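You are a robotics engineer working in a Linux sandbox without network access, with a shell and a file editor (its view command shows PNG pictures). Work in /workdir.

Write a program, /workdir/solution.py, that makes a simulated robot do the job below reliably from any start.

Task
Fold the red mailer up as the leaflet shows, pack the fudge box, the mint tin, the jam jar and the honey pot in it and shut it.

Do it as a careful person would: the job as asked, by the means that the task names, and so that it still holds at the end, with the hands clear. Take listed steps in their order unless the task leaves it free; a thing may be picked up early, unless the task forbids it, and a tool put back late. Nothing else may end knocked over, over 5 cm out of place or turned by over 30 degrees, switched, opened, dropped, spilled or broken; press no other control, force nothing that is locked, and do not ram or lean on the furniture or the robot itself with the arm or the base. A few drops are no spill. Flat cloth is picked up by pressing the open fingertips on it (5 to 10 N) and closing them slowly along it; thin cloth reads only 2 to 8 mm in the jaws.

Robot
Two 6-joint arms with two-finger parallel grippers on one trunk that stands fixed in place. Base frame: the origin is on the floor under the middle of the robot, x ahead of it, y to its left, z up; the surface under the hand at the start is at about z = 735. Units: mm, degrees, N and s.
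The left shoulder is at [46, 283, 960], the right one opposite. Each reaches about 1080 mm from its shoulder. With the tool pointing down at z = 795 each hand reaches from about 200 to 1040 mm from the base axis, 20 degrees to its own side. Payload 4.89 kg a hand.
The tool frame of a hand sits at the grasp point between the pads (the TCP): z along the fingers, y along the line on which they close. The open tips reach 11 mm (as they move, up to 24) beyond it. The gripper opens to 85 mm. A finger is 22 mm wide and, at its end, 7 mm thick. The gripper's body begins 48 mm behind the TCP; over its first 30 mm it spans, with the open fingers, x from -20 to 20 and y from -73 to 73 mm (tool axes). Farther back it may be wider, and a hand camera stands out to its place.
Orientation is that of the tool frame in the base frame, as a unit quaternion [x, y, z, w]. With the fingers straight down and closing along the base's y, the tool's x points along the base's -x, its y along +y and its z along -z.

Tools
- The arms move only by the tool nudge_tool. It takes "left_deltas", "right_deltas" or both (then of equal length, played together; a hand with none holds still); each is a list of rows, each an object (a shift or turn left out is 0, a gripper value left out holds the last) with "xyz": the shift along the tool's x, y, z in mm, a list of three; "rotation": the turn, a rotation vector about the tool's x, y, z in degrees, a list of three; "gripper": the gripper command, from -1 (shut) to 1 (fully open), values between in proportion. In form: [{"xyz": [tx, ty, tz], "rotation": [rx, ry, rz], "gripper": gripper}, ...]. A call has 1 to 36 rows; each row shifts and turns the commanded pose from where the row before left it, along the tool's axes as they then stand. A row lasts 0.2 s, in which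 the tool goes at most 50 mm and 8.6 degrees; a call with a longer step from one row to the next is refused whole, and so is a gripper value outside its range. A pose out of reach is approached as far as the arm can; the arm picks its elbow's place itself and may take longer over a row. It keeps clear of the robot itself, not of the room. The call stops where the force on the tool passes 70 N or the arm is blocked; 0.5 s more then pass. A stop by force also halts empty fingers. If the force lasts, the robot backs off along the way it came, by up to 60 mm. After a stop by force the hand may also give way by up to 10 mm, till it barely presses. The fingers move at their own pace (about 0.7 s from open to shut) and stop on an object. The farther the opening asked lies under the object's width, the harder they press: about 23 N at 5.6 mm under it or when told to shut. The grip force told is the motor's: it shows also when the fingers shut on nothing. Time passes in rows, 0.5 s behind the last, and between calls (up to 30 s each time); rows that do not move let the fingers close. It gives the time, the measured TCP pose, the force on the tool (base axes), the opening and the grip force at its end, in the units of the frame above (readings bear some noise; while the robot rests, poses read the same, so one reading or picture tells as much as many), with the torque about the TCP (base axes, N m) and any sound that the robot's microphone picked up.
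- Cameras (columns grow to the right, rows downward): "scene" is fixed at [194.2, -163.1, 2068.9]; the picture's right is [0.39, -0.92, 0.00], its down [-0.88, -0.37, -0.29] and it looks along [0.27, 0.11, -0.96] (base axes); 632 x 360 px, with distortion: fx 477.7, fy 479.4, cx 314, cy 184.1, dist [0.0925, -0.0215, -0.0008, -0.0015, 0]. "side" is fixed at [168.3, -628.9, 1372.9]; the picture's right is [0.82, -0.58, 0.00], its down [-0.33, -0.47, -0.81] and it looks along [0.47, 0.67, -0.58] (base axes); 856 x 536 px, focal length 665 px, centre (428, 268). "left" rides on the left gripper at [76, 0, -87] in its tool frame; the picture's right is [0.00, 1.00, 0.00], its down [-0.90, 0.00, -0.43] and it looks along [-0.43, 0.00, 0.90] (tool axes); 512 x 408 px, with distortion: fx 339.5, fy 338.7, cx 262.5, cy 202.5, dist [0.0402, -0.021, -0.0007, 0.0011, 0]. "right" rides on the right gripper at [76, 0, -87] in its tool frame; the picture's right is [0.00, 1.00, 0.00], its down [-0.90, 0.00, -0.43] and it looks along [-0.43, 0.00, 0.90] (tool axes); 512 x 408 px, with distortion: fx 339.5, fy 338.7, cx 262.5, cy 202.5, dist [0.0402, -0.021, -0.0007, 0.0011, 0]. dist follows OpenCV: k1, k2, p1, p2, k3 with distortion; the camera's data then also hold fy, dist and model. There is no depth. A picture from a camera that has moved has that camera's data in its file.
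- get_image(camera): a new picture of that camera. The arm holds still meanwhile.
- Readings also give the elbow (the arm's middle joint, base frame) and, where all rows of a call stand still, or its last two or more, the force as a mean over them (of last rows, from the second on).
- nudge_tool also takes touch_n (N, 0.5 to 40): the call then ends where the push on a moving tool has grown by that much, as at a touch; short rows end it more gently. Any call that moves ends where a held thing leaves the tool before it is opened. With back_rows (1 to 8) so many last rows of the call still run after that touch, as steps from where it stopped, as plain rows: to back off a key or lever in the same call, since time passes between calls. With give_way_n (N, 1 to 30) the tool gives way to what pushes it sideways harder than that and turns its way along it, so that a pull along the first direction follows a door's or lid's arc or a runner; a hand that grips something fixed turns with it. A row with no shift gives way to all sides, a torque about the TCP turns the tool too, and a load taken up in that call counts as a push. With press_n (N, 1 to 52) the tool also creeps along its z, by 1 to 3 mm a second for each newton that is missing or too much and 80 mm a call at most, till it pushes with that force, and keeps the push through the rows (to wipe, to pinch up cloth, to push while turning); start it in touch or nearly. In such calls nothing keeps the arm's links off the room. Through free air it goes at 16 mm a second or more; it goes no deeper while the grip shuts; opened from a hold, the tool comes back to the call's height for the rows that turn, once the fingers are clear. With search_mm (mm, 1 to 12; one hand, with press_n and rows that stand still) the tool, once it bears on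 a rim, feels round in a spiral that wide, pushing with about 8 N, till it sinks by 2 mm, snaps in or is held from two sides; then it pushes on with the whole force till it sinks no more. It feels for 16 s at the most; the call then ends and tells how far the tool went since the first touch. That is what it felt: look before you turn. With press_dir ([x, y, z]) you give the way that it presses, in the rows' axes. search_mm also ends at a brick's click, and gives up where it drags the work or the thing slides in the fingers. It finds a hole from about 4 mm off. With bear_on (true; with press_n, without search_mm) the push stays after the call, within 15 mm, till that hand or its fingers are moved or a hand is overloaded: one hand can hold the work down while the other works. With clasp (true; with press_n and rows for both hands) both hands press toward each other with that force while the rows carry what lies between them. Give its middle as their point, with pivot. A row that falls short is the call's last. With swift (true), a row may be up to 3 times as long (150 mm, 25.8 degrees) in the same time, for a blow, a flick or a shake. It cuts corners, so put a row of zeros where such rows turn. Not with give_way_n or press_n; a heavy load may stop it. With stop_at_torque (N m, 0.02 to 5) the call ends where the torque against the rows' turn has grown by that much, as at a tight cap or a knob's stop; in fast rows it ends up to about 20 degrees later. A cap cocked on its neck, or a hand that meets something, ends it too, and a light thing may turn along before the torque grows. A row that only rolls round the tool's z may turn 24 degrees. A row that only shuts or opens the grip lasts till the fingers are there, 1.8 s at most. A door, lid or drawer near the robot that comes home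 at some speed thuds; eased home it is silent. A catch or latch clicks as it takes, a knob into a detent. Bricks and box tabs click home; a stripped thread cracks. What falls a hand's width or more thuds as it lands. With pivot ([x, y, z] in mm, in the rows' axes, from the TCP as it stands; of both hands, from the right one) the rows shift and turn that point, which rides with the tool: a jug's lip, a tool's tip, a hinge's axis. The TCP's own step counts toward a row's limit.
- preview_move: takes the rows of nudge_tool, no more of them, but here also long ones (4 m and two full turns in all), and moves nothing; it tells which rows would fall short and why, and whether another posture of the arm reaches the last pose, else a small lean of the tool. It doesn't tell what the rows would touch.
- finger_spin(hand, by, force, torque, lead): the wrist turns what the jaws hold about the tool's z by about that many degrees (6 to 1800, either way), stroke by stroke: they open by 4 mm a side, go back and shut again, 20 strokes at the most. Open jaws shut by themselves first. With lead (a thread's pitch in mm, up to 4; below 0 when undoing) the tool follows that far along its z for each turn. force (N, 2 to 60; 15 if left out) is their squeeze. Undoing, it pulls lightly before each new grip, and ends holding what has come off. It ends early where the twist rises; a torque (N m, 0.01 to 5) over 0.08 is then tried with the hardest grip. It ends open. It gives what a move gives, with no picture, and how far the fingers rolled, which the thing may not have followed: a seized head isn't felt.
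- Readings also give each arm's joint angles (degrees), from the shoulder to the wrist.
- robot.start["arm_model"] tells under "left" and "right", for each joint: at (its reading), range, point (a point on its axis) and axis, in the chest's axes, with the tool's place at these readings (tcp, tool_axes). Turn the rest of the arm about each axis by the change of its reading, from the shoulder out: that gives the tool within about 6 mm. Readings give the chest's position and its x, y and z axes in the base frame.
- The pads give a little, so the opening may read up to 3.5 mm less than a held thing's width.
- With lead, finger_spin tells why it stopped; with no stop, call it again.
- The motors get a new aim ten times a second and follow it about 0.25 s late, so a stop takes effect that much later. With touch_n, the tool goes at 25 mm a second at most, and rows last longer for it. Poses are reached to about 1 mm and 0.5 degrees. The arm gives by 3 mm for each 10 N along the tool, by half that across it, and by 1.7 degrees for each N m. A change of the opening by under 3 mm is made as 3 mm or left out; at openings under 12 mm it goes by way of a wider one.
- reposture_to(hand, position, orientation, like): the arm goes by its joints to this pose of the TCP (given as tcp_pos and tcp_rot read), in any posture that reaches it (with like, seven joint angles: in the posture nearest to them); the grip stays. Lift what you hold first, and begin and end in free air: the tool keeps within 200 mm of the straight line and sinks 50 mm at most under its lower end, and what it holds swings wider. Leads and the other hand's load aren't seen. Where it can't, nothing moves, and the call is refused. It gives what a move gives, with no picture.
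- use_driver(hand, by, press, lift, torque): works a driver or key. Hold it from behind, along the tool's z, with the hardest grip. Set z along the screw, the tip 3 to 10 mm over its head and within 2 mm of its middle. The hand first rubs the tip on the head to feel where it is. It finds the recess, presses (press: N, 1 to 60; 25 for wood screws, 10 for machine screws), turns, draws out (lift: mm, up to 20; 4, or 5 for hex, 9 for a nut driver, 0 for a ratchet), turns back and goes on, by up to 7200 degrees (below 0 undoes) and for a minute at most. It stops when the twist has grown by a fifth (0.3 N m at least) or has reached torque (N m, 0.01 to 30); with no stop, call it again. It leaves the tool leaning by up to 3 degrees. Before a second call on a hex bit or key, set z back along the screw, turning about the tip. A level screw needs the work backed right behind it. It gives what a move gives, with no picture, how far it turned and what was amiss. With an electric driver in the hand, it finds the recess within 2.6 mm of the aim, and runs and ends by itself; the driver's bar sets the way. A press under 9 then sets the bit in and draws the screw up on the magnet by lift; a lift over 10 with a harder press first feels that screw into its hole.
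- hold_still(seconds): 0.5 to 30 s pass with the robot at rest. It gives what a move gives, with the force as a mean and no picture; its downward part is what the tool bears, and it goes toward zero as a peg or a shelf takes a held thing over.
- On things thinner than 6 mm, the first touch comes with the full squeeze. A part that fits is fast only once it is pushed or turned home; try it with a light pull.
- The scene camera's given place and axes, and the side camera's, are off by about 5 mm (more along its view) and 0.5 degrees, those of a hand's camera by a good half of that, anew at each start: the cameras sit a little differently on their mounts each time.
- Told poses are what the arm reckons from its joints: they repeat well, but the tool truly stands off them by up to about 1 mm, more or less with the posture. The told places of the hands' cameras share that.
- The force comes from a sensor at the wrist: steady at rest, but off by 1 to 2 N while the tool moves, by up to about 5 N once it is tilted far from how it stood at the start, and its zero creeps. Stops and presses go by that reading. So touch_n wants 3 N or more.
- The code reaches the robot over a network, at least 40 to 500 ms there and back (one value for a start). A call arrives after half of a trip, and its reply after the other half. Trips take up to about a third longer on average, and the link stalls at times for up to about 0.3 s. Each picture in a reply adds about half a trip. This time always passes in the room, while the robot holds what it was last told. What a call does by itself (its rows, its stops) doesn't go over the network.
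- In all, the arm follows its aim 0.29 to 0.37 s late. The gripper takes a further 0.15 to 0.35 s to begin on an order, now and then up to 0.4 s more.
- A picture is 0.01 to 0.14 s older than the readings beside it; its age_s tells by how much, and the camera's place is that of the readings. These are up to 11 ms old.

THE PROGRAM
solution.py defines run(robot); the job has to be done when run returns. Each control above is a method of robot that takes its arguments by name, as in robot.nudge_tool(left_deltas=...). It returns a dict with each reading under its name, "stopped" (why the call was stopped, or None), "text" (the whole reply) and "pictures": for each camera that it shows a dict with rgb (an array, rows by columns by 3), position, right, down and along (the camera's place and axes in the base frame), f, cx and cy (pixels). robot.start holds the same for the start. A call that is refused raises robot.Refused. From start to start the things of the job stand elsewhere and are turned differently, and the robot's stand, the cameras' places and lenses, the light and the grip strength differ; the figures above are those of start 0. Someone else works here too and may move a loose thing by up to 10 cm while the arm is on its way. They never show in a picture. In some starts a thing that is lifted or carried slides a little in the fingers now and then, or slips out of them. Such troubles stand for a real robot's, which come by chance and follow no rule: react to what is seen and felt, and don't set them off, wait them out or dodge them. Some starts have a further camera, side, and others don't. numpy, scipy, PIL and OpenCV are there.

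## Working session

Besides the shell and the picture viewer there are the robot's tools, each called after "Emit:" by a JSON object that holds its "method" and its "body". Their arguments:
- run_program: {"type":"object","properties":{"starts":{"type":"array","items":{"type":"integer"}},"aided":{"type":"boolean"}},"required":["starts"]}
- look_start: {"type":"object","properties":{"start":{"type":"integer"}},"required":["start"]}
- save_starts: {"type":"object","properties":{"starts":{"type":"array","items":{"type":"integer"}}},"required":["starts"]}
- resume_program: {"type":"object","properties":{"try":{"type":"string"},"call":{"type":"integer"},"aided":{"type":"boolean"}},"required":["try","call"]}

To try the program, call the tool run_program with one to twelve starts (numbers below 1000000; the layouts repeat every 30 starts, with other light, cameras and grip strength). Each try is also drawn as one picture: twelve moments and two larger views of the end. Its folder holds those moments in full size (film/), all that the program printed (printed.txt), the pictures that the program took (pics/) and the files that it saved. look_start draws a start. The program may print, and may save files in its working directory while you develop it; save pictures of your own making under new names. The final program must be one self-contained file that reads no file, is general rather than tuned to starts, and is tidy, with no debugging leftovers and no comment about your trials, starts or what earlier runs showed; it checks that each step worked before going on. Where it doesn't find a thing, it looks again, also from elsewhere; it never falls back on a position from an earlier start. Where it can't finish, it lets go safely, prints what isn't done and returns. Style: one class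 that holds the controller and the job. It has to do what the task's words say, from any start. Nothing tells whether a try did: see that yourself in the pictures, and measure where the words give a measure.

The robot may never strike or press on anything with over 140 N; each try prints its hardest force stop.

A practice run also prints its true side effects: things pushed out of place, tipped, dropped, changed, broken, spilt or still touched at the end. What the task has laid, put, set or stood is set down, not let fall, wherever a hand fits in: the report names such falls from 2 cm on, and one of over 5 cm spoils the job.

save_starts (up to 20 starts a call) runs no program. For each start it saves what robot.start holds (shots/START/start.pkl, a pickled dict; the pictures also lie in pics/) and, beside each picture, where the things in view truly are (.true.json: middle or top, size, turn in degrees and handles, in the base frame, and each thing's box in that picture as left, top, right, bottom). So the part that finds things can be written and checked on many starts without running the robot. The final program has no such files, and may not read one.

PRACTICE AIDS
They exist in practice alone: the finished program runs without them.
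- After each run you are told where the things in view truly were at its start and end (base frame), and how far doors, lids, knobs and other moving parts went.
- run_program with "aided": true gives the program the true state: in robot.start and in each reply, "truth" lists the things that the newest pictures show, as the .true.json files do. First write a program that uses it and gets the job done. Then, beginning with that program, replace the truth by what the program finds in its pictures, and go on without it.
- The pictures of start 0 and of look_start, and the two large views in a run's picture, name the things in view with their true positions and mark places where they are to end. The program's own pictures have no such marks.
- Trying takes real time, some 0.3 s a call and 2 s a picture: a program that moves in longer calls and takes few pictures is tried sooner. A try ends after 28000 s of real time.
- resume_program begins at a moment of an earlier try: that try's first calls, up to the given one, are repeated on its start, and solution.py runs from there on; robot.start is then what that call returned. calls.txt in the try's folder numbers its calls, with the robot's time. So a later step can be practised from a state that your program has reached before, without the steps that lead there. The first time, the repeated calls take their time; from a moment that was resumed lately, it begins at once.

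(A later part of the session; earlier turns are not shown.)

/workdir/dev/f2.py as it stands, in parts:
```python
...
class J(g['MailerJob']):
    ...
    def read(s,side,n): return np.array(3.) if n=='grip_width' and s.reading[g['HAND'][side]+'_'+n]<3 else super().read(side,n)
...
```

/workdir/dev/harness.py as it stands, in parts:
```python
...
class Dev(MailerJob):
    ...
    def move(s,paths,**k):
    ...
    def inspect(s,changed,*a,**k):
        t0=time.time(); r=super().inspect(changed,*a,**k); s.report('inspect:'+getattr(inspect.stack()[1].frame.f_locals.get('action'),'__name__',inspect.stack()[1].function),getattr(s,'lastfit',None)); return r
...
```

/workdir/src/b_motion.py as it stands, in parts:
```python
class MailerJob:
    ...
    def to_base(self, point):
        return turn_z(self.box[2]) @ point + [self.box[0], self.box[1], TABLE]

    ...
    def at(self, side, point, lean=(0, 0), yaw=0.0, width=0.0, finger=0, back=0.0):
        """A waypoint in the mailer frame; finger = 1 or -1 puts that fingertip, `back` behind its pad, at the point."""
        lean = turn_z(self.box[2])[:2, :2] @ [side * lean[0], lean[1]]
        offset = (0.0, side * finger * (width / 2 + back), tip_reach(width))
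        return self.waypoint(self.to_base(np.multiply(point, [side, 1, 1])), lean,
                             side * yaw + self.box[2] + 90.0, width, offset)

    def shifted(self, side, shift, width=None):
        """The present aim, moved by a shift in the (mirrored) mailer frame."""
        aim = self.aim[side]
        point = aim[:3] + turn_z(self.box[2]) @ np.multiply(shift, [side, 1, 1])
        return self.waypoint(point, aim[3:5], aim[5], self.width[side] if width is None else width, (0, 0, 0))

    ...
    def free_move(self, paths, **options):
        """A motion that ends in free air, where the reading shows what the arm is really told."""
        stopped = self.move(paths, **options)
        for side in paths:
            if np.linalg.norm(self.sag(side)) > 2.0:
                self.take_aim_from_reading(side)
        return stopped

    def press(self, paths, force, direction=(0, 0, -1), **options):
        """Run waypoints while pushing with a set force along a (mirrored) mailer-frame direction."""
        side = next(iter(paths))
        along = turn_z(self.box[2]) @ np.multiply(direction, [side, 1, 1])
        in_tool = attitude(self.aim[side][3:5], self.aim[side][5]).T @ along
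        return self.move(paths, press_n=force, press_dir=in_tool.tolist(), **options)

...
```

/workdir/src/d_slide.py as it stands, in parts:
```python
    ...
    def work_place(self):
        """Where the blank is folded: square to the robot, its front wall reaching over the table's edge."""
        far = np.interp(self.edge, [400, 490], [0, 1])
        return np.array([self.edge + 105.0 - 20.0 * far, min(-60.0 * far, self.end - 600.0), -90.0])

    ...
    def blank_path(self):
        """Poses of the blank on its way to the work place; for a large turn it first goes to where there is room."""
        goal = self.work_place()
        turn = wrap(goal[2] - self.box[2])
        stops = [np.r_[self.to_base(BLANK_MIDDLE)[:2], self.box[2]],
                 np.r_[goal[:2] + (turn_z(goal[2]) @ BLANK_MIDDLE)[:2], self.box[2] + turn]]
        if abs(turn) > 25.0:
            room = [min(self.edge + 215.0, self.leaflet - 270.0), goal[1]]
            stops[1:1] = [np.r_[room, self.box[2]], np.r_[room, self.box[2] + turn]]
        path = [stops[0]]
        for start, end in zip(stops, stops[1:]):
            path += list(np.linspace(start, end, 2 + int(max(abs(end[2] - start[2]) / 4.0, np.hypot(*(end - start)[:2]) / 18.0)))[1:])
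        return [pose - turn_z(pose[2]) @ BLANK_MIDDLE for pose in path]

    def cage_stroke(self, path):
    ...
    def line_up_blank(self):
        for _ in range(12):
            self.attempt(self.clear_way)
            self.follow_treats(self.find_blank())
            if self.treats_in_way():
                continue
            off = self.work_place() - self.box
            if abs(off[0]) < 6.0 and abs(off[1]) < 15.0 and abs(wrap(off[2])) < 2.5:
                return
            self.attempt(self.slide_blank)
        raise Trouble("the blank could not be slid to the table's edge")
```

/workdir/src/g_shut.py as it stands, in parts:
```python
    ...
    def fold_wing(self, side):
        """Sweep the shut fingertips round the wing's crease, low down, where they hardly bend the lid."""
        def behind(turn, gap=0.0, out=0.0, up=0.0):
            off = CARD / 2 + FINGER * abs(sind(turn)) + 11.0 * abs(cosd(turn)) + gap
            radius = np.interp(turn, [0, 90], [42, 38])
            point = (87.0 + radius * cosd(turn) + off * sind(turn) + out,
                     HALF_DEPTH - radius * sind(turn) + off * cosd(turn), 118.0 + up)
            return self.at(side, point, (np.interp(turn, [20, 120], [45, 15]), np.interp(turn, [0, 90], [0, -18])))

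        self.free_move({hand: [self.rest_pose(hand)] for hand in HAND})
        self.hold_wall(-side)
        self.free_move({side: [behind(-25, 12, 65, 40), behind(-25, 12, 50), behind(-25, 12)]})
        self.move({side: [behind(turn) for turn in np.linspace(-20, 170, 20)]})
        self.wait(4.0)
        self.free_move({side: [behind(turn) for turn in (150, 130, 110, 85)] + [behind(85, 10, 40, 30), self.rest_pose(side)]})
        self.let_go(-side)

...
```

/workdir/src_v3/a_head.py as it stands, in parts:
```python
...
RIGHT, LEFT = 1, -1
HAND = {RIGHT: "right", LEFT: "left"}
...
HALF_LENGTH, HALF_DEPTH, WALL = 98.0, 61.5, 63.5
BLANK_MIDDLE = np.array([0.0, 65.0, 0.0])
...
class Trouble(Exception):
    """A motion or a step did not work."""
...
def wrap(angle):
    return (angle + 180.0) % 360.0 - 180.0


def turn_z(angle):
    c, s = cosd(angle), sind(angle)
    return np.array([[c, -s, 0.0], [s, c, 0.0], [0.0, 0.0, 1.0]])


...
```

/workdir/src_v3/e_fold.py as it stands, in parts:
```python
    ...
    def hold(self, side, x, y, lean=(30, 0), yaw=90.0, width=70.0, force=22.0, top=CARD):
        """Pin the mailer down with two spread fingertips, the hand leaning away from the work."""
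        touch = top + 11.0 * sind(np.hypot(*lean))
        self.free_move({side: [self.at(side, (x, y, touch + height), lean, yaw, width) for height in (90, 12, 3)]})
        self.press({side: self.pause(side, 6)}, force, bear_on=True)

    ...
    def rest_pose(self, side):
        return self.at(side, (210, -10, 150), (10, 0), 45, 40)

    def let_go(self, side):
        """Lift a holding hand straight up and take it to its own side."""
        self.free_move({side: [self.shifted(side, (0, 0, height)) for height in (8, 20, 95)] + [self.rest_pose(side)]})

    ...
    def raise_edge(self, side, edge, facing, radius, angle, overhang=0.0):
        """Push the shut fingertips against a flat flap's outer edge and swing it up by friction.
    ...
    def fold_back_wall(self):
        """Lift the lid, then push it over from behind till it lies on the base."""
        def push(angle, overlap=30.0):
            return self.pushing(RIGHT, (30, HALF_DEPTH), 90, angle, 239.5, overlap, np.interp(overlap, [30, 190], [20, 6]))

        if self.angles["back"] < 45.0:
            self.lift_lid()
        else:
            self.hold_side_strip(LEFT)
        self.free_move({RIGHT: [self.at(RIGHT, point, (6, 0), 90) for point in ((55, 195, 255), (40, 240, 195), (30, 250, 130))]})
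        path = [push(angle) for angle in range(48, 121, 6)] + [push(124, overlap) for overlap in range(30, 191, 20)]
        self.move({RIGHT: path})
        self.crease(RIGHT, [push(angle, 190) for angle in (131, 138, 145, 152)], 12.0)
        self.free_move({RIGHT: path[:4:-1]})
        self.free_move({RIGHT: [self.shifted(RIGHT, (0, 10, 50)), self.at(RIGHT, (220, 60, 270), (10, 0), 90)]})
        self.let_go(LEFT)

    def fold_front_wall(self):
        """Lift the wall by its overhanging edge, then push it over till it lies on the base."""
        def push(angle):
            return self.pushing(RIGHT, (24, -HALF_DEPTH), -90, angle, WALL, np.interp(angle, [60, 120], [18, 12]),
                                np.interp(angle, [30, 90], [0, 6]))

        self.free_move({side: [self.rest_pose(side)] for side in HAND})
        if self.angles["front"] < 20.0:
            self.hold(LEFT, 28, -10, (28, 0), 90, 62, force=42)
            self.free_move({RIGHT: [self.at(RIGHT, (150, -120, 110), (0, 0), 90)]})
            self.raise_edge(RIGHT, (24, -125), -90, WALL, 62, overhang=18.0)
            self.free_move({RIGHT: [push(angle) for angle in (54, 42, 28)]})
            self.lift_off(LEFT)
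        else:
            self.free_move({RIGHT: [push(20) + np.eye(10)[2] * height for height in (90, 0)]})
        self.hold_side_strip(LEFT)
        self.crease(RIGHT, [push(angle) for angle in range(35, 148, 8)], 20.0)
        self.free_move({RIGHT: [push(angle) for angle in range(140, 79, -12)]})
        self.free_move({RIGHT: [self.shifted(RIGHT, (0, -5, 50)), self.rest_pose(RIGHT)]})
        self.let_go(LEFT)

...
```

```bash
cd /workdir && cp -r src src_v4 && python3 - <<'EOF'
import re
def sub(path, old, new):
    t=open(path).read()
    assert t.count(old)==1, (path, old, t.count(old))
    open(path,'w').write(t.replace(old,new))
sub('src/e_fold.py','''        self.free_move({RIGHT: [self.at(RIGHT, point, (6, 0), 90) for point in ((55, 195, 255), (40, 240, 195), (30, 250, 130))]})
''','''        self.move({RIGHT: [self.at(RIGHT, point, (6, lean), 90)
                           for point, lean in (((55, 195, 255), 0), ((40, 240, 195), 12), ((30, 250, 130), 12))]})
''')
sub('src/e_fold.py','''        self.free_move({side: [self.at(side, (x, y, touch + height), lean, yaw, width) for height in (90, 12, 3)]})
''','''        self.free_move({side: [self.at(side, (x, y - short, touch + height), lean, yaw, width)
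                               for short, height in ((28, 90), (0, 35), (0, 12), (0, 3))]})
''')
sub('src/e_fold.py','''            self.raise_edge(RIGHT, (24, -125), -90, WALL, 62, overhang=18.0)
''','''            self.raise_edge(RIGHT, (24, -125), -90, WALL, 62, 18.0 * (self.to_base([24, -125, 0])[0] < self.edge))
''')
EOF
cat dev/harness.py; cat dev/f2.py; cat lg.sh; for d in runs/063_*; do echo $d; grep -E '^(!!|>>)|stop:' $d/mylog.txt | head -20; done
```

```text
# ======================= dev harness =======================
import sys, inspect, builtins, time, pickle, traceback, os
np.set_printoptions(suppress=True,precision=1,linewidth=220)
_log=open('mylog.txt','w')
_vlog=open('moves.txt','w')
def log(*a): builtins.print(*a,file=_log,flush=True); builtins.print(*a,file=_vlog,flush=True)
def print(*a): log('>>',*a)
RANGE=[[-170.0,170.0],[-95.0,112.0],[0,0],[2.0,164.0],[-66.0,273.0],[-170.0,170.0],[-175.0,175.0]]
SHORT={'front wall':'FW','back wall':'BW','lid':'LID','tuck flap':'TUCK','left lid wing':'lW','right lid wing':'rW','left front ear':'lFE','right front ear':'rFE','left back ear':'lBE','right back ear':'rBE','left outer wall':'lO','right outer wall':'rO','left wall top':'lT','right wall top':'rT','left inner wall':'lI','right inner wall':'rI'}
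def balls(pose,w):
    R=attitude(pose[3:5],pose[5]); k=w/2
    B=[(0,0,z,45) for z in (-90,-115,-140,-165,-190,-215)]+[(0,0,-242,50),(0,0,-265,45),(76,0,-87,28),(50,0,-110,22),(-48,0,-110,20)]
    B+=[(0,sg*y,z,r) for sg in (1,-1) for y,z,r in ((k+4,tip_reach(w)-10,11),(k+4,-10,11),(k+18,-30,16),(k*.25+44,-62,18),(25,-55,22))]
    B=np.array(B,float); return B[:,:3]@R.T+pose[:3],B[:,3]
def clearance(a,wa,b,wb):
    (p,r),(q,s)=balls(a,wa),balls(b,wb)
    return (np.linalg.norm(p[:,None]-q[None],axis=2)-r[:,None]-s[None]).min()
FITS=[]; _fit=fit_mailer
def fit_mailer(*a,**k):
    FITS.append(_fit(*a,**k)); return FITS[-1]
class Counting:
    def __init__(s,r,j): s._r,s._j=r,j
    def __getattr__(s,n):
        v=getattr(s._r,n)
        if n in('nudge_tool','get_image','hold_still'): s._j.calls+=1
        return v
class Dev(MailerJob):
    verbose=True
    def __init__(s,robot):
        s.calls=0; super().__init__(Counting(robot,s)); s.things={}; s.n=0; s.shots=[]; s.seen={}; s.quiet=False
        for t in robot.start.get('truth',[]): s.things[t['name']]=t
    def move(s,paths,**k):
        ps={d:(s.interpolate(d,paths[d],k.get('step',45),k.get('turn',8.5)) if d in paths else [np.r_[s.aim[d],s.width[d]]]) for d in HAND}
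        n=max(map(len,ps.values())); cl=[clearance(*(v for d in HAND for v in (ps[d][min(i,len(ps[d])-1)],ps[d][min(i,len(ps[d])-1)][6]))) for i in range(n)]
        if min(cl)<35: log(f'!! hand clearance {min(cl):.0f} at row {int(np.argmin(cl))}/{n}')
        r=super().move(paths,**k)
        for d in paths:
            q=s.read(d,'joint angles'); rg=np.array(s.robot.start['arm_model'][HAND[d]]['range'] if 'arm_model' in s.robot.start else RANGE)
            m=np.minimum(q-rg[:,0],rg[:,1]-q); m[2]=99
            if m.min()<12 or abs(sind(q[5]))<0.3: log('!! joints',HAND[d],q)
        if r and not s.verbose: log('   stop:',inspect.stack()[1].function,inspect.stack()[2].function,r[:110]) if 'touch' not in r and 'set_down' not in inspect.stack()[1].function else 0
        if True:
            extra=' | '.join(l for l in s.reading['text'].split('\n') if l and not l.startswith(('left_','right_','t:','chest','left joints','right joints')))
            out=f"t{s.reading['t']:.1f}"
            for side in paths:
                ax=Rotation.from_quat(s.read(side,'tcp_rot')).as_matrix(); w=float(s.read(side,'grip_width')); p=s.read(side,'tcp_pos')
                tip=s.to_mailer(p+ax@[0,0,tip_reach(max(w,0))])*[side,1,1]
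                err=turn_z(-s.box[2])@(p-s.aim[side][:3])*[side,1,1]
                out+=f" {HAND[side][0].upper()} tip{tip} e{err} F{s.force(side)} w{w:.1f}".replace('  ',' ').replace('[ ','[')
            builtins.print(f'c{s.calls}',[f.function for f in inspect.stack()[1:4] if f.function not in('free_move','press')][0],out,extra[:200],file=_vlog,flush=True)
            if s.verbose: log(out,extra[:200])
        return r
    def truth(s,label='',cams=('scene','side'),setbox=False):
        seen={}
        for c in cams:
            try: r=s.robot.get_image(camera=c)
            except s.robot.Refused: continue
            for t in r.get('truth',[]): s.things[t['name']]=t; seen[t['name']]=t
        m=seen.get('red mailer',{})
        log('==',label,m.get('centre'),m.get('yaw'),'tilt',m.get('tilt'),' '.join(f"{SHORT[n[11:]]}={t['now']:.0f}" for n,t in sorted(seen.items()) if 'now' in t and abs(t['now'])>1.5))
        if setbox: s.setbox(seen)
        return seen
    def setbox(s,seen):
        ang={KEY[n[11:]]:t['now'] for n,t in seen.items() if 'now' in t}; fr=panel_frames(ang); A=[];B=[]
        for n,t in seen.items():
            if n=='red mailer': A.append((0,0)); B.append(t['centre'][:2])
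            if 'now' not in t: continue
            k=KEY[n[11:]]; par=PANELS[k][0]; ok=True; q=par
            while q!='base': ok&=q in ang and abs(ang[q])<1; q=PANELS[q][0]
            if not ok or (isinstance(k,tuple) and k[0] not in('outer','top','inner')): continue
            A.append(PANELS[k][1]); B.append(t['pivot'][:2])
            if abs(ang[k])<1: A.append(np.add(PANELS[k][1],np.multiply(PANELS[k][2],MID[k if isinstance(k,str) else k[0]]))); B.append(t['centre'][:2])
        if len(A)<3: return
        A=np.array(A,float);B=np.array(B,float); a=A-A.mean(0); b=B-B.mean(0)
        h=np.degrees(np.arctan2((a[:,0]*b[:,1]-a[:,1]*b[:,0]).sum(),(a*b).sum()))
        s.box=np.r_[B.mean(0)-turn_z(h)[:2,:2]@A.mean(0),h]
        if not s.quiet: log('   box',s.box,len(A))
    def look(s,paths):
        try: s.free_move({side: path + path[-1:] for side, path in paths.items()})
        except OutOfReach: log('!! look fell short',[f.function for f in inspect.stack()[1:3]])
        out=[]; s.seen={}
        for side in paths:
            r=s.robot.get_image(camera=HAND[side]); p=r['pictures'][HAND[side]]
            for t in r.get('truth',[]): s.things[t['name']]=t; s.seen[t['name']]=t
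            out.append(remounted(make_view(p,HAND[side]),s.mounts)); s.n+=1
            s.shots.append(dict(n=s.n,t=s.reading['t'],who=[f.function for f in inspect.stack()[1:5]],camera=HAND[side],pic=p,box=s.box.copy(),angles=dict(s.angles),mounts=s.mounts,truth=r.get('truth',[])))
        return out
    def truebox(s):
        keep=s.box; q=s.quiet; s.quiet=True; s.setbox(s.seen); s.quiet=q; b=s.box; s.box=keep; return b
    def inspect(s,changed,*a,**k):
        t0=time.time(); r=super().inspect(changed,*a,**k); s.report('inspect:'+getattr(inspect.stack()[1].frame.f_locals.get('action'),'__name__',inspect.stack()[1].function),getattr(s,'lastfit',None)); return r
    def report(s,label,fit=None):
        tr={KEY[n[11:]]:t['now'] for n,t in s.seen.items() if 'now' in t}; inv={v:SHORT[k] for k,v in KEY.items()}
        m=s.seen.get('red mailer'); e=''
        if m: e=f"err{s.box-np.r_[m['centre'][:2],m['yaw']]} tilt{m['tilt']}"
        log(f"== t{s.reading['t']:.0f} c{s.calls} {label} box{s.box} {e}",f'{FITS[-1].confirmed}/{FITS[-1].expected}',' '.join(f"{inv[k]}={s.angles[k]:.0f}"+(f"/{tr[k]:.0f}" if k in tr else '') for k in inv if abs(s.angles[k])>2 or abs(tr.get(k,0))>2))
    def find_blank(s):
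        r=super().find_blank(); s.report('blank'); return r
    def find_things(s):
        super().find_things(); log('   table',s.edge,s.end,s.leaflet-s.edge,{n[:4]:p[:2].round().tolist() for n,p in s.spots.items()})
    def pick(s,name,*a):
        r=super().pick(name,*a); t=s.things.get(name,{}); log(f"   t{s.reading['t']:.0f} c{s.calls} picked",name,s.spots[name],'true',t.get('centre'),'yaw',round(r[1]),'w',round(float(s.read(r[0],'grip_width')),1)); return r
    def look_inside(s,side):
        r=super().look_inside(side); log(f"   t{s.reading['t']:.0f} c{s.calls} inside",len(r),s.box,[(n[:4],s.to_mailer(np.array(t['centre'])).round().tolist(),t.get('tilt')) for n,t in s.seen.items() if n in TREATS]); return r
    def free_place(s,name,c):
        r=super().free_place(name,c)
        if r!=TREATS[name]: log('   free_place',name,r.place)
        return r
    def attempt(s,action,*a):
        def act(*a):
            try: action(*a)
            except Trouble:
                log(f'!! c{s.calls}',' > '.join(f.name for f in traceback.extract_tb(sys.exc_info()[2])[1:] if f.name not in('move','free_move'))); raise
        return super().attempt(act,*a)
    def relocate(s): s.truth('locate',setbox=True)
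MID={'front':31.3,'back':31.5,'lid':60,'tuck':28,'outer':31.8,'top':3.6,'inner':31.1}
KEY={'front wall':'front','back wall':'back','lid':'lid','tuck flap':'tuck'}
for _d,_n in HAND.items(): KEY.update({f'{_n} {a}':(b,_d) for a,b in(('lid wing','wing'),('front ear',)*2,('back ear',)*2,('outer wall','outer'),('wall top','top'),('inner wall','inner'))})
def run(robot):
    t0=time.time(); j=Dev(robot); log('-----------',time.strftime('%H:%M:%S'))
    try: experiment(j)
    except Exception:
        log(''.join(l for l in traceback.format_exc().splitlines(True) if not l.startswith('    ')).replace('File "solution.py", ',''))
        try: j.truth('failed')
        except Exception: pass
    log('real',round(time.time()-t0),'robot',round(j.reading['t'])); pickle.dump(j.shots,open('shots.pkl','wb'))
"""Kinematic run of the whole job on the saved layouts: python3 dev/f2.py starts..."""
import sys,json,glob; sys.path.insert(0,'dev')
from fake import *
g={}; exec(compile(open('/workdir/solution.py').read(),'solution.py','exec'),g)
EDGE={0:383,1:334,2:436,3:433,4:333,5:482,6:384,7:287,8:383,9:435,10:436,11:335,12:382,13:384,14:334,15:283,16:384,17:283,18:334,19:435,20:434,21:334,22:483,23:478,24:434,25:282,26:483,27:434,28:334,29:483}
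END={0:582,1:585,3:635,4:585,5:533,6:687,7:719,8:579,9:680,10:630,11:579,13:719,14:585,17:636,18:635,21:531,25:534,26:683,28:533,29:528}
EDGE.update({17:336,21:385,15:335,24:482}); END.update({2:685,12:585,15:635,16:680,19:685,20:585,22:585,23:582,24:585,27:585})
class J(g['MailerJob']):
    def look(s,paths):
        try: s.free_move({d:p+p[-1:] for d,p in paths.items()})
        except g['OutOfReach']: pass
        return [None]*len(paths)
    def find_blank(s): s.strokes+=1; return s.side_views(g['BLANK_MIDDLE'])
    def follow_treats(s,*a): pass
    def inspect(s,w,tilt=25):
        s.side_views([0,-15.,0],tilt); s.angles.update({k:np.mean(v) for k,v in w.items()})
    def holds(s,*a): return True
    def touch_down(s,*a): pass
    def seat_tabs(s,side):
        try: super().seat_tabs(side)
        except g['Trouble']: s.move({side:[s.at(side,(94.3,14,10),(0,-38),0,14)]})
    def force(s,side): return np.array([19,-19 if s.angles['back']>45 else 19,40.])
    def read(s,side,n): return np.array(3.) if n=='grip_width' and s.reading[g['HAND'][side]+'_'+n]<3 else super().read(side,n)
    def shift_treat(s,n,goal): print('   shift',n,s.spots[n][:2].round(),goal.round()); super().shift_treat(n,goal)
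    def look_inside(s,side):
        side_=side; s.look({side: [s.rest_pose(side)] * bool(abs(s.tip(side)[0]) > 70.0)+ [s.at(side, (30, -30, 170), (0, -10), 0, 85), s.looking(s.box[:2], 0, 12, 380)]})
        s.free_move({side: [s.at(side, (210, -20, 280), (0, 0), 0, 85), s.rest_pose(side)]}); s.cov+=500; return np.full((s.cov,2),999.)
g['fit_mailer']=lambda v,b,a,*r,**k:g['Fit'](b,a,{},np.ones(1),np.ones(1))
full='full' in sys.argv; rng=np.random.default_rng(int(sys.argv[sys.argv.index('jig')-1]) if 'jig' in sys.argv else 0)
for st in (map(int,sys.argv[1].split(',')) if sys.argv[1]!='all' else range(30)):
    T={}
    for f in glob.glob(f'shots/{st}/**/*.true.json',recursive=True):
        d=json.load(open(f))
        for t in (d if isinstance(d,list) else d.get('things',d.get('truth',[]))): T[t['name']]=t
    j=J(Fake()); j.strokes=j.cov=0; j.edge=EDGE[st]; j.leaflet=j.edge+(460 if "tight" in sys.argv else 490); j.end=Fake.END=END.get(st,535); j.box=np.r_[T['red mailer']['centre'][:2],T['red mailer']['yaw']].astype(float)
    j.spots={n:np.r_[T[n]['centre'][:2],T[n].get('yaw',0)].astype(float) for n in g['TREATS']}
    g['find_treat']=lambda v,n,*a:[j.spots[n]]
    print('start',st,'edge',j.edge,j.box)
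    try:
        j.move({d:[j.overview(d)] for d in(1,-1)}); j.line_up_blank(); print('   strokes',j.strokes-1)
        if full: j.fold_long_walls(); j.fold_all_ears(); j.fold_side_walls()
        else:
            j.box[0]=j.box_distance(); j.angles.update({k:90. for k in j.angles if k not in('base','lid','tuck') and k[0]!='wing'}); j.inspect({})
        if 'jig' in sys.argv:
            for n in j.spots:
                a=rng.uniform(0,6.28); p=j.spots[n]+[100*np.cos(a),100*np.sin(a),0]
                if p[0]>j.edge+40 and abs(p[1]-j.box[1])>140: j.spots[n]=p
        j.pack()
        if full: j.shut()
    except g['Trouble'] as e: print('   TROUBLE',e)
#!/bin/bash
# lg.sh RUN [grep args]: show the logs of a run
for d in $(ls -dv runs/$1_start*); do echo "## ${d#runs/}"; grep -v '^-----' $d/mylog.txt | ${2:-cat}; done
runs/063_start62
>> The mailer is folded, packed and shut.
runs/063_start64
>> The mailer is folded, packed and shut.
runs/063_start72
>> The mailer is folded, packed and shut.
runs/063_start75
>> The mailer is folded, packed and shut.
runs/063_start77
>> The mailer is folded, packed and shut.
runs/063_start79
>> The mailer is folded, packed and shut.
runs/063_start81
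>> The mailer is folded, packed and shut.
runs/063_start82
   stop: pick pick stopped in row 2 (left hand): the held thing left the tool; the commanded pose is now the measured one
>> The mailer is folded, packed and shut.
runs/063_start84
>> The mailer is folded, packed and shut.
runs/063_start85
!! joints right [  7.6 -27.5   0.  152.7 125.1  89.8 -68.6]
!! c133 fold_front_wall > raise_edge
>> Backing off: stopped in row 7 (right hand): the force on the tool passed its limit at 70 N (the readings are from after the stop); the commanded pose is now the measured one
!! joints right [ -6.3 -38.7   0.  156.3 118.   90.  -61.8]
!! c144 fold_front_wall > raise_edge
>> Backing off: stopped in row 7 (right hand): the force on the tool passed its limit at 100 N (the readings are from after the stop); the commanded pose is now the measured one
>> Stopped: the card did not stay folded. Not done: folding up the back and front walls; folding the ears in; rolling the side walls; packing the treats; shutting the lid.
runs/063_start86
>> The mailer is folded, packed and shut.
runs/063_start88
>> The mailer is folded, packed and shut.
```

```bash
cd /workdir && cat > dev/sub.py <<'EOF'
def sub(path, old, new):
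    path='/workdir/src/'+path
    t=open(path).read()
    assert t.count(old)==1, (path, old, t.count(old))
    open(path,'w').write(t.replace(old,new))
EOF
python3 - <<'EOF'
import sys; sys.path.insert(0,'dev')
from sub import sub
sub('e_fold.py','''            self.raise_edge(RIGHT, (24, -125), -90, WALL, 62, 18.0 * (self.to_base([24, -125, 0])[0] < self.edge))
''','''            self.raise_edge(RIGHT, (24, -125), -90, WALL, 62, overhang=18.0)
''')
sub('e_fold.py','''    def fold_front_wall(self):
''','''    def pull_to_edge(self):
        """Where the flat front wall has come to lie short of the table's edge, drag the mailer back by its base."""
        for _ in range(3):
            if self.to_base([24.0, -125.0, 0.0])[0] < self.edge - 7.0:
                return
            distance = self.work_place()[0] - self.box[0]
            self.hold(LEFT, 28, -10, (28, 0), 90, 62)
            self.press({LEFT: [self.shifted(LEFT, (0, distance, 0))]}, 22.0, step=6.0)
            self.box[:2] = self.to_base([0.0, distance, 0.0])[:2]
            self.let_go(LEFT)
            self.inspect({})
            self.rest()
        raise Trouble("the mailer could not be drawn back to the table's edge")

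    def fold_front_wall(self):
''')
sub('e_fold.py','''        self.free_move({side: [self.rest_pose(side)] for side in HAND})
        if self.angles["front"] < 20.0:
''','''        self.rest()
        if self.angles["front"] < 20.0:
            self.pull_to_edge()
''')
sub('e_fold.py','''    def let_go(self, side):
''','''    def rest(self):
        self.free_move({side: [self.rest_pose(side)] for side in HAND})

    def let_go(self, side):
''')
for f in ('e_fold.py','g_shut.py'):
    t=open('src/'+f).read(); t=t.replace("self.free_move({hand: [self.rest_pose(hand)] for hand in HAND})","self.rest()"); open('src/'+f,'w').write(t)
sub('d_slide.py','''        return [pose - turn_z(pose[2]) @ BLANK_MIDDLE for pose in path]
''','''        if len(path) == 2:
            # The blank has some play between the fingers, so a short stroke has to overshoot.
            path[1] += 0.7 * (path[1] - path[0])
        return [pose - turn_z(pose[2]) @ BLANK_MIDDLE for pose in path]
''')
sub('d_slide.py','''            off = self.work_place() - self.box
            if abs(off[0]) < 6.0 and abs(off[1]) < 15.0 and abs(wrap(off[2])) < 2.5:
''','''            x, y, turn = self.box - self.work_place()
            if abs(x) < 11.0 and self.box[0] < self.edge + 111.0 and abs(y) < 15.0 and abs(wrap(turn)) < 2.5:
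''')
EOF
python3 build.py && awk 'length>120{print FILENAME":"FNR": "length}' src/*.py | wc -l; grep -n '.\{121,\}' src/*.py
```

```text
34
src/a_head.py:48:    "front": ("base", (0, -61.5), (0, -1), symmetric([(0, -113.5), (8, -117), (11, -124.7), (95, -124.7), (95, -61.5)])),
src/a_head.py:56:    "wing": ("lid", 87.0, [(87, 239), (141.3, 218.6), (141.3, 177), (131.3, 161), (117, 141.5), (100.7, 129), (87, 127)]),
src/a_head.py:140:            points += [np.r_[start, np.zeros(6)]] + [np.r_[start + part * along, along, sense * np.cross(along, [0, 0, 1])]
src/a_vision.py:93:        return [np.sum((project(remounted(view, mounts), place_points(flat, panels, pose, folds)) - pixels) * normals, 1)
src/a_vision.py:101:            slopes = np.array([np.concatenate(misses(values + change)) - miss for change in 0.02 * np.eye(len(values))]) / 0.02
src/a_vision.py:118:    spans.update({name: (min(angles[name] - 10.0, low), max(angles[name] + 10.0, high)) for name, (low, high) in wanted.items()})
src/d_look.py:4:        """A hand whose camera sees a spot on the table from `distance`, `tilt` off the vertical, clear of its fingers."""
src/d_look.py:24:        """Find the blank, learn from it how the hand cameras really sit, then find the table's limits and the treats."""
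src/d_look.py:60:        for name, place in sorted(((name, place) for name in TREATS for _, place in seen), key=lambda entry: -votes(*entry)):
src/d_look.py:109:        return self.look({side: [self.looking(middle - [0, side * 70.0], side * 90, tilt, 490 * cosd(tilt - 25.0))] for side in HAND})
src/d_slide.py:23:            path += list(np.linspace(start, end, 2 + int(max(abs(end[2] - start[2]) / 4.0, np.hypot(*(end - start)[:2]) / 18.0)))[1:])
src/d_slide.py:30:        """The two opposite corners by which the hands can take the blank farthest, and the part of the path they manage."""
src/d_slide.py:73:        return np.minimum.reduce([card - 20.0, fingers - 45.0, np.maximum(x - 345.0, y - 110.0 - self.box_distance() + goal[0]), x - 225.0])
src/d_slide.py:76:        return [name for name, spot in self.spots.items() if self.room_at(spot[None, :2])[0] < TREATS[name].width / 2 + 4.0]
src/d_slide.py:86:            self.shift_treat(name, spots[np.argmin(np.hypot(*(spots - self.spots[name][:2]).T) - 8.0 * np.minimum(room, 0.0))])
src/e_fold.py:90:            point = (55, HALF_DEPTH + radius * cosd(angle) - 24 * sind(lean), 1.5 + radius * sind(angle) + 24 * cosd(lean) + up)
src/e_fold.py:109:            return self.pushing(RIGHT, (30, HALF_DEPTH), 90, angle, 239.5, overlap, np.interp(overlap, [30, 190], [20, 6]))
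src/e_fold.py:201:        self.free_move({side: [behind(turn, up=-0.2 * (168 - turn)) for turn in (150, 130, 110, 85)] + [behind(85, up=75)]})
src/e_fold.py:204:        path = [self.pushing(side, (55, -HALF_DEPTH), -90, angle, WALL, 14, 6) for angle in (68, 78, 86, 92, 94, 94, 94)]
src/e_fold.py:232:                      for outer in range(32, 61, 2)] + [lifting(outer, 66, 38, 42) for outer in range(64, 85, 4)]}, step=8.0)
src/f_pack.py:22:            fingers, body = placed([(0, 48), (0, -48)], pose), placed([(0, 70), (0, -70), (-85, 0), (-130 * sind(treat.lean) - 85, 0)], pose)
src/f_pack.py:25:                       arm_span(side, wrist) - 375.0, 3.0 * (self.end - wrist[1] - 150.0)) - 0.05 * abs(yaw + side * 5.0)
src/f_pack.py:42:                lost = self.move({side: [self.holding(treat, spot, yaw, height, 0) for height in (6, 15)]}, carrying=True)
src/f_pack.py:85:        covered = np.uint8(sample(view["red"], project(view, points @ turn_z(self.box[2]).T + self.to_base(np.zeros(3)))) < 0)
src/f_pack.py:97:        return min([own] + [own._replace(place=(x, y), lean=lean) for x in shifts for y, lean in ((-25.0, 0.0), (30.0, 20.0))], key=cost)
src/f_pack.py:105:        self.carry(name, treat, side, [(self.spots[name], yaw, 48), (out, yaw, 48), (gate, along, 48), (wall, along, 88),
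src/g_shut.py:18:        self.free_move({side: [behind(turn) for turn in (150, 130, 110, 85)] + [behind(85, 10, 40, 30), self.rest_pose(side)]})
src/g_shut.py:68:            return self.against(side, (35, HALF_DEPTH - lengths @ sind(turns), 64.5 + lengths @ cosd(turns)), -90, out, up)
src/h_job.py:10:            self.free_move({side: self.pause(side, 4) + [np.r_[self.aim[side], 0, 0, 45, self.width[side]]] for side in HAND}, step=15.0)
src/h_job.py:12:            self.free_move({side: [self.shifted(side, (0, 0, max(TABLE + 275.0 - self.aim[side][2], 0.0)))] for side in HAND}, step=30.0)
src/h_job.py:35:        self.achieve({"back": upright, "lid": (-20, 20), "tuck": (-20, 70), **{("back ear", side): flat for side in HAND}},
src/h_job.py:46:            self.achieve({("outer", side): (80, 100), ("top", side): (65, 115), ("inner", side): (65, 115)}, self.fold_side, side)
src/h_job.py:57:                 ("folding up the back and front walls", self.fold_long_walls), ("folding the ears in", self.fold_all_ears),
src/h_job.py:58:                 ("rolling the side walls", self.fold_side_walls), ("packing the treats", self.pack), ("shutting the lid", self.shut)]
```

```bash
cd /workdir && ls runs/063_start85 && head -c 1200 runs/063_start85/calls.txt; echo; cat runs/063_start85/printed.txt | head; which black pycodestyle flake8 pyflakes pylint ruff 2>/dev/null; python3 -c "import pyflakes" ; python3 --version
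```

```text
calls.txt
film
film.png
moves.txt
mylog.txt
pics
printed.txt
shots.pkl
solution.py
1 1.9 s nudge_tool
2 2.0 s get_image
3 2.1 s get_image
4 3.9 s nudge_tool
5 3.9 s get_image
6 4.0 s get_image
7 8.2 s nudge_tool
8 8.2 s get_image
9 10.6 s nudge_tool
10 10.7 s get_image
11 14.4 s nudge_tool
12 14.5 s get_image
13 17.4 s nudge_tool
14 17.5 s get_image
15 19.6 s nudge_tool
16 23.2 s nudge_tool
17 23.2 s get_image
18 25.6 s nudge_tool
19 25.6 s get_image
20 29.4 s nudge_tool
21 29.5 s get_image
22 32.4 s nudge_tool
23 32.5 s get_image
24 35.2 s nudge_tool
25 44.9 s nudge_tool
26 44.9 s get_image
27 47.9 s nudge_tool
28 47.9 s get_image
29 49.1 s nudge_tool
30 51.2 s nudge_tool
31 53.2 s nudge_tool
32 54.3 s nudge_tool
33 56.8 s nudge_tool
34 58.5 s nudge_tool
35 60.3 s nudge_tool
36 61.6 s nudge_tool
37 64.1 s nudge_tool
38 67.7 s nudge_tool
39 67.7 s get_image
40 71.7 s nudge_tool
41 71.8 s get_image
42 72.9 s nudge_tool
43 75.0 s nudge_tool
44 77.6 s nudge_tool
45 78.7 s nudge_tool
46 81.3 s nudge_tool
47 83.0 s nudge_tool
48 84.5 s nudge_tool
49 85.9 s nudge_tool
50 88.2 s nudge_tool
51 90.7 s nudge_tool
52 90.8 s get_image
53 93.7 s nudge_tool
54 93.8 s get_image
55 94.8 s nudge_tool
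56 96.9 s nudge_tool
57 98.8 s nudge_tool
58 100.0 s nudge_tool
59 102.1 s nudge
Python 3.13.15Traceback (most recent call last):
  File "<string>", line 1, in <module>
    import pyflakes
ModuleNotFoundError: No module named 'pyflakes'
```

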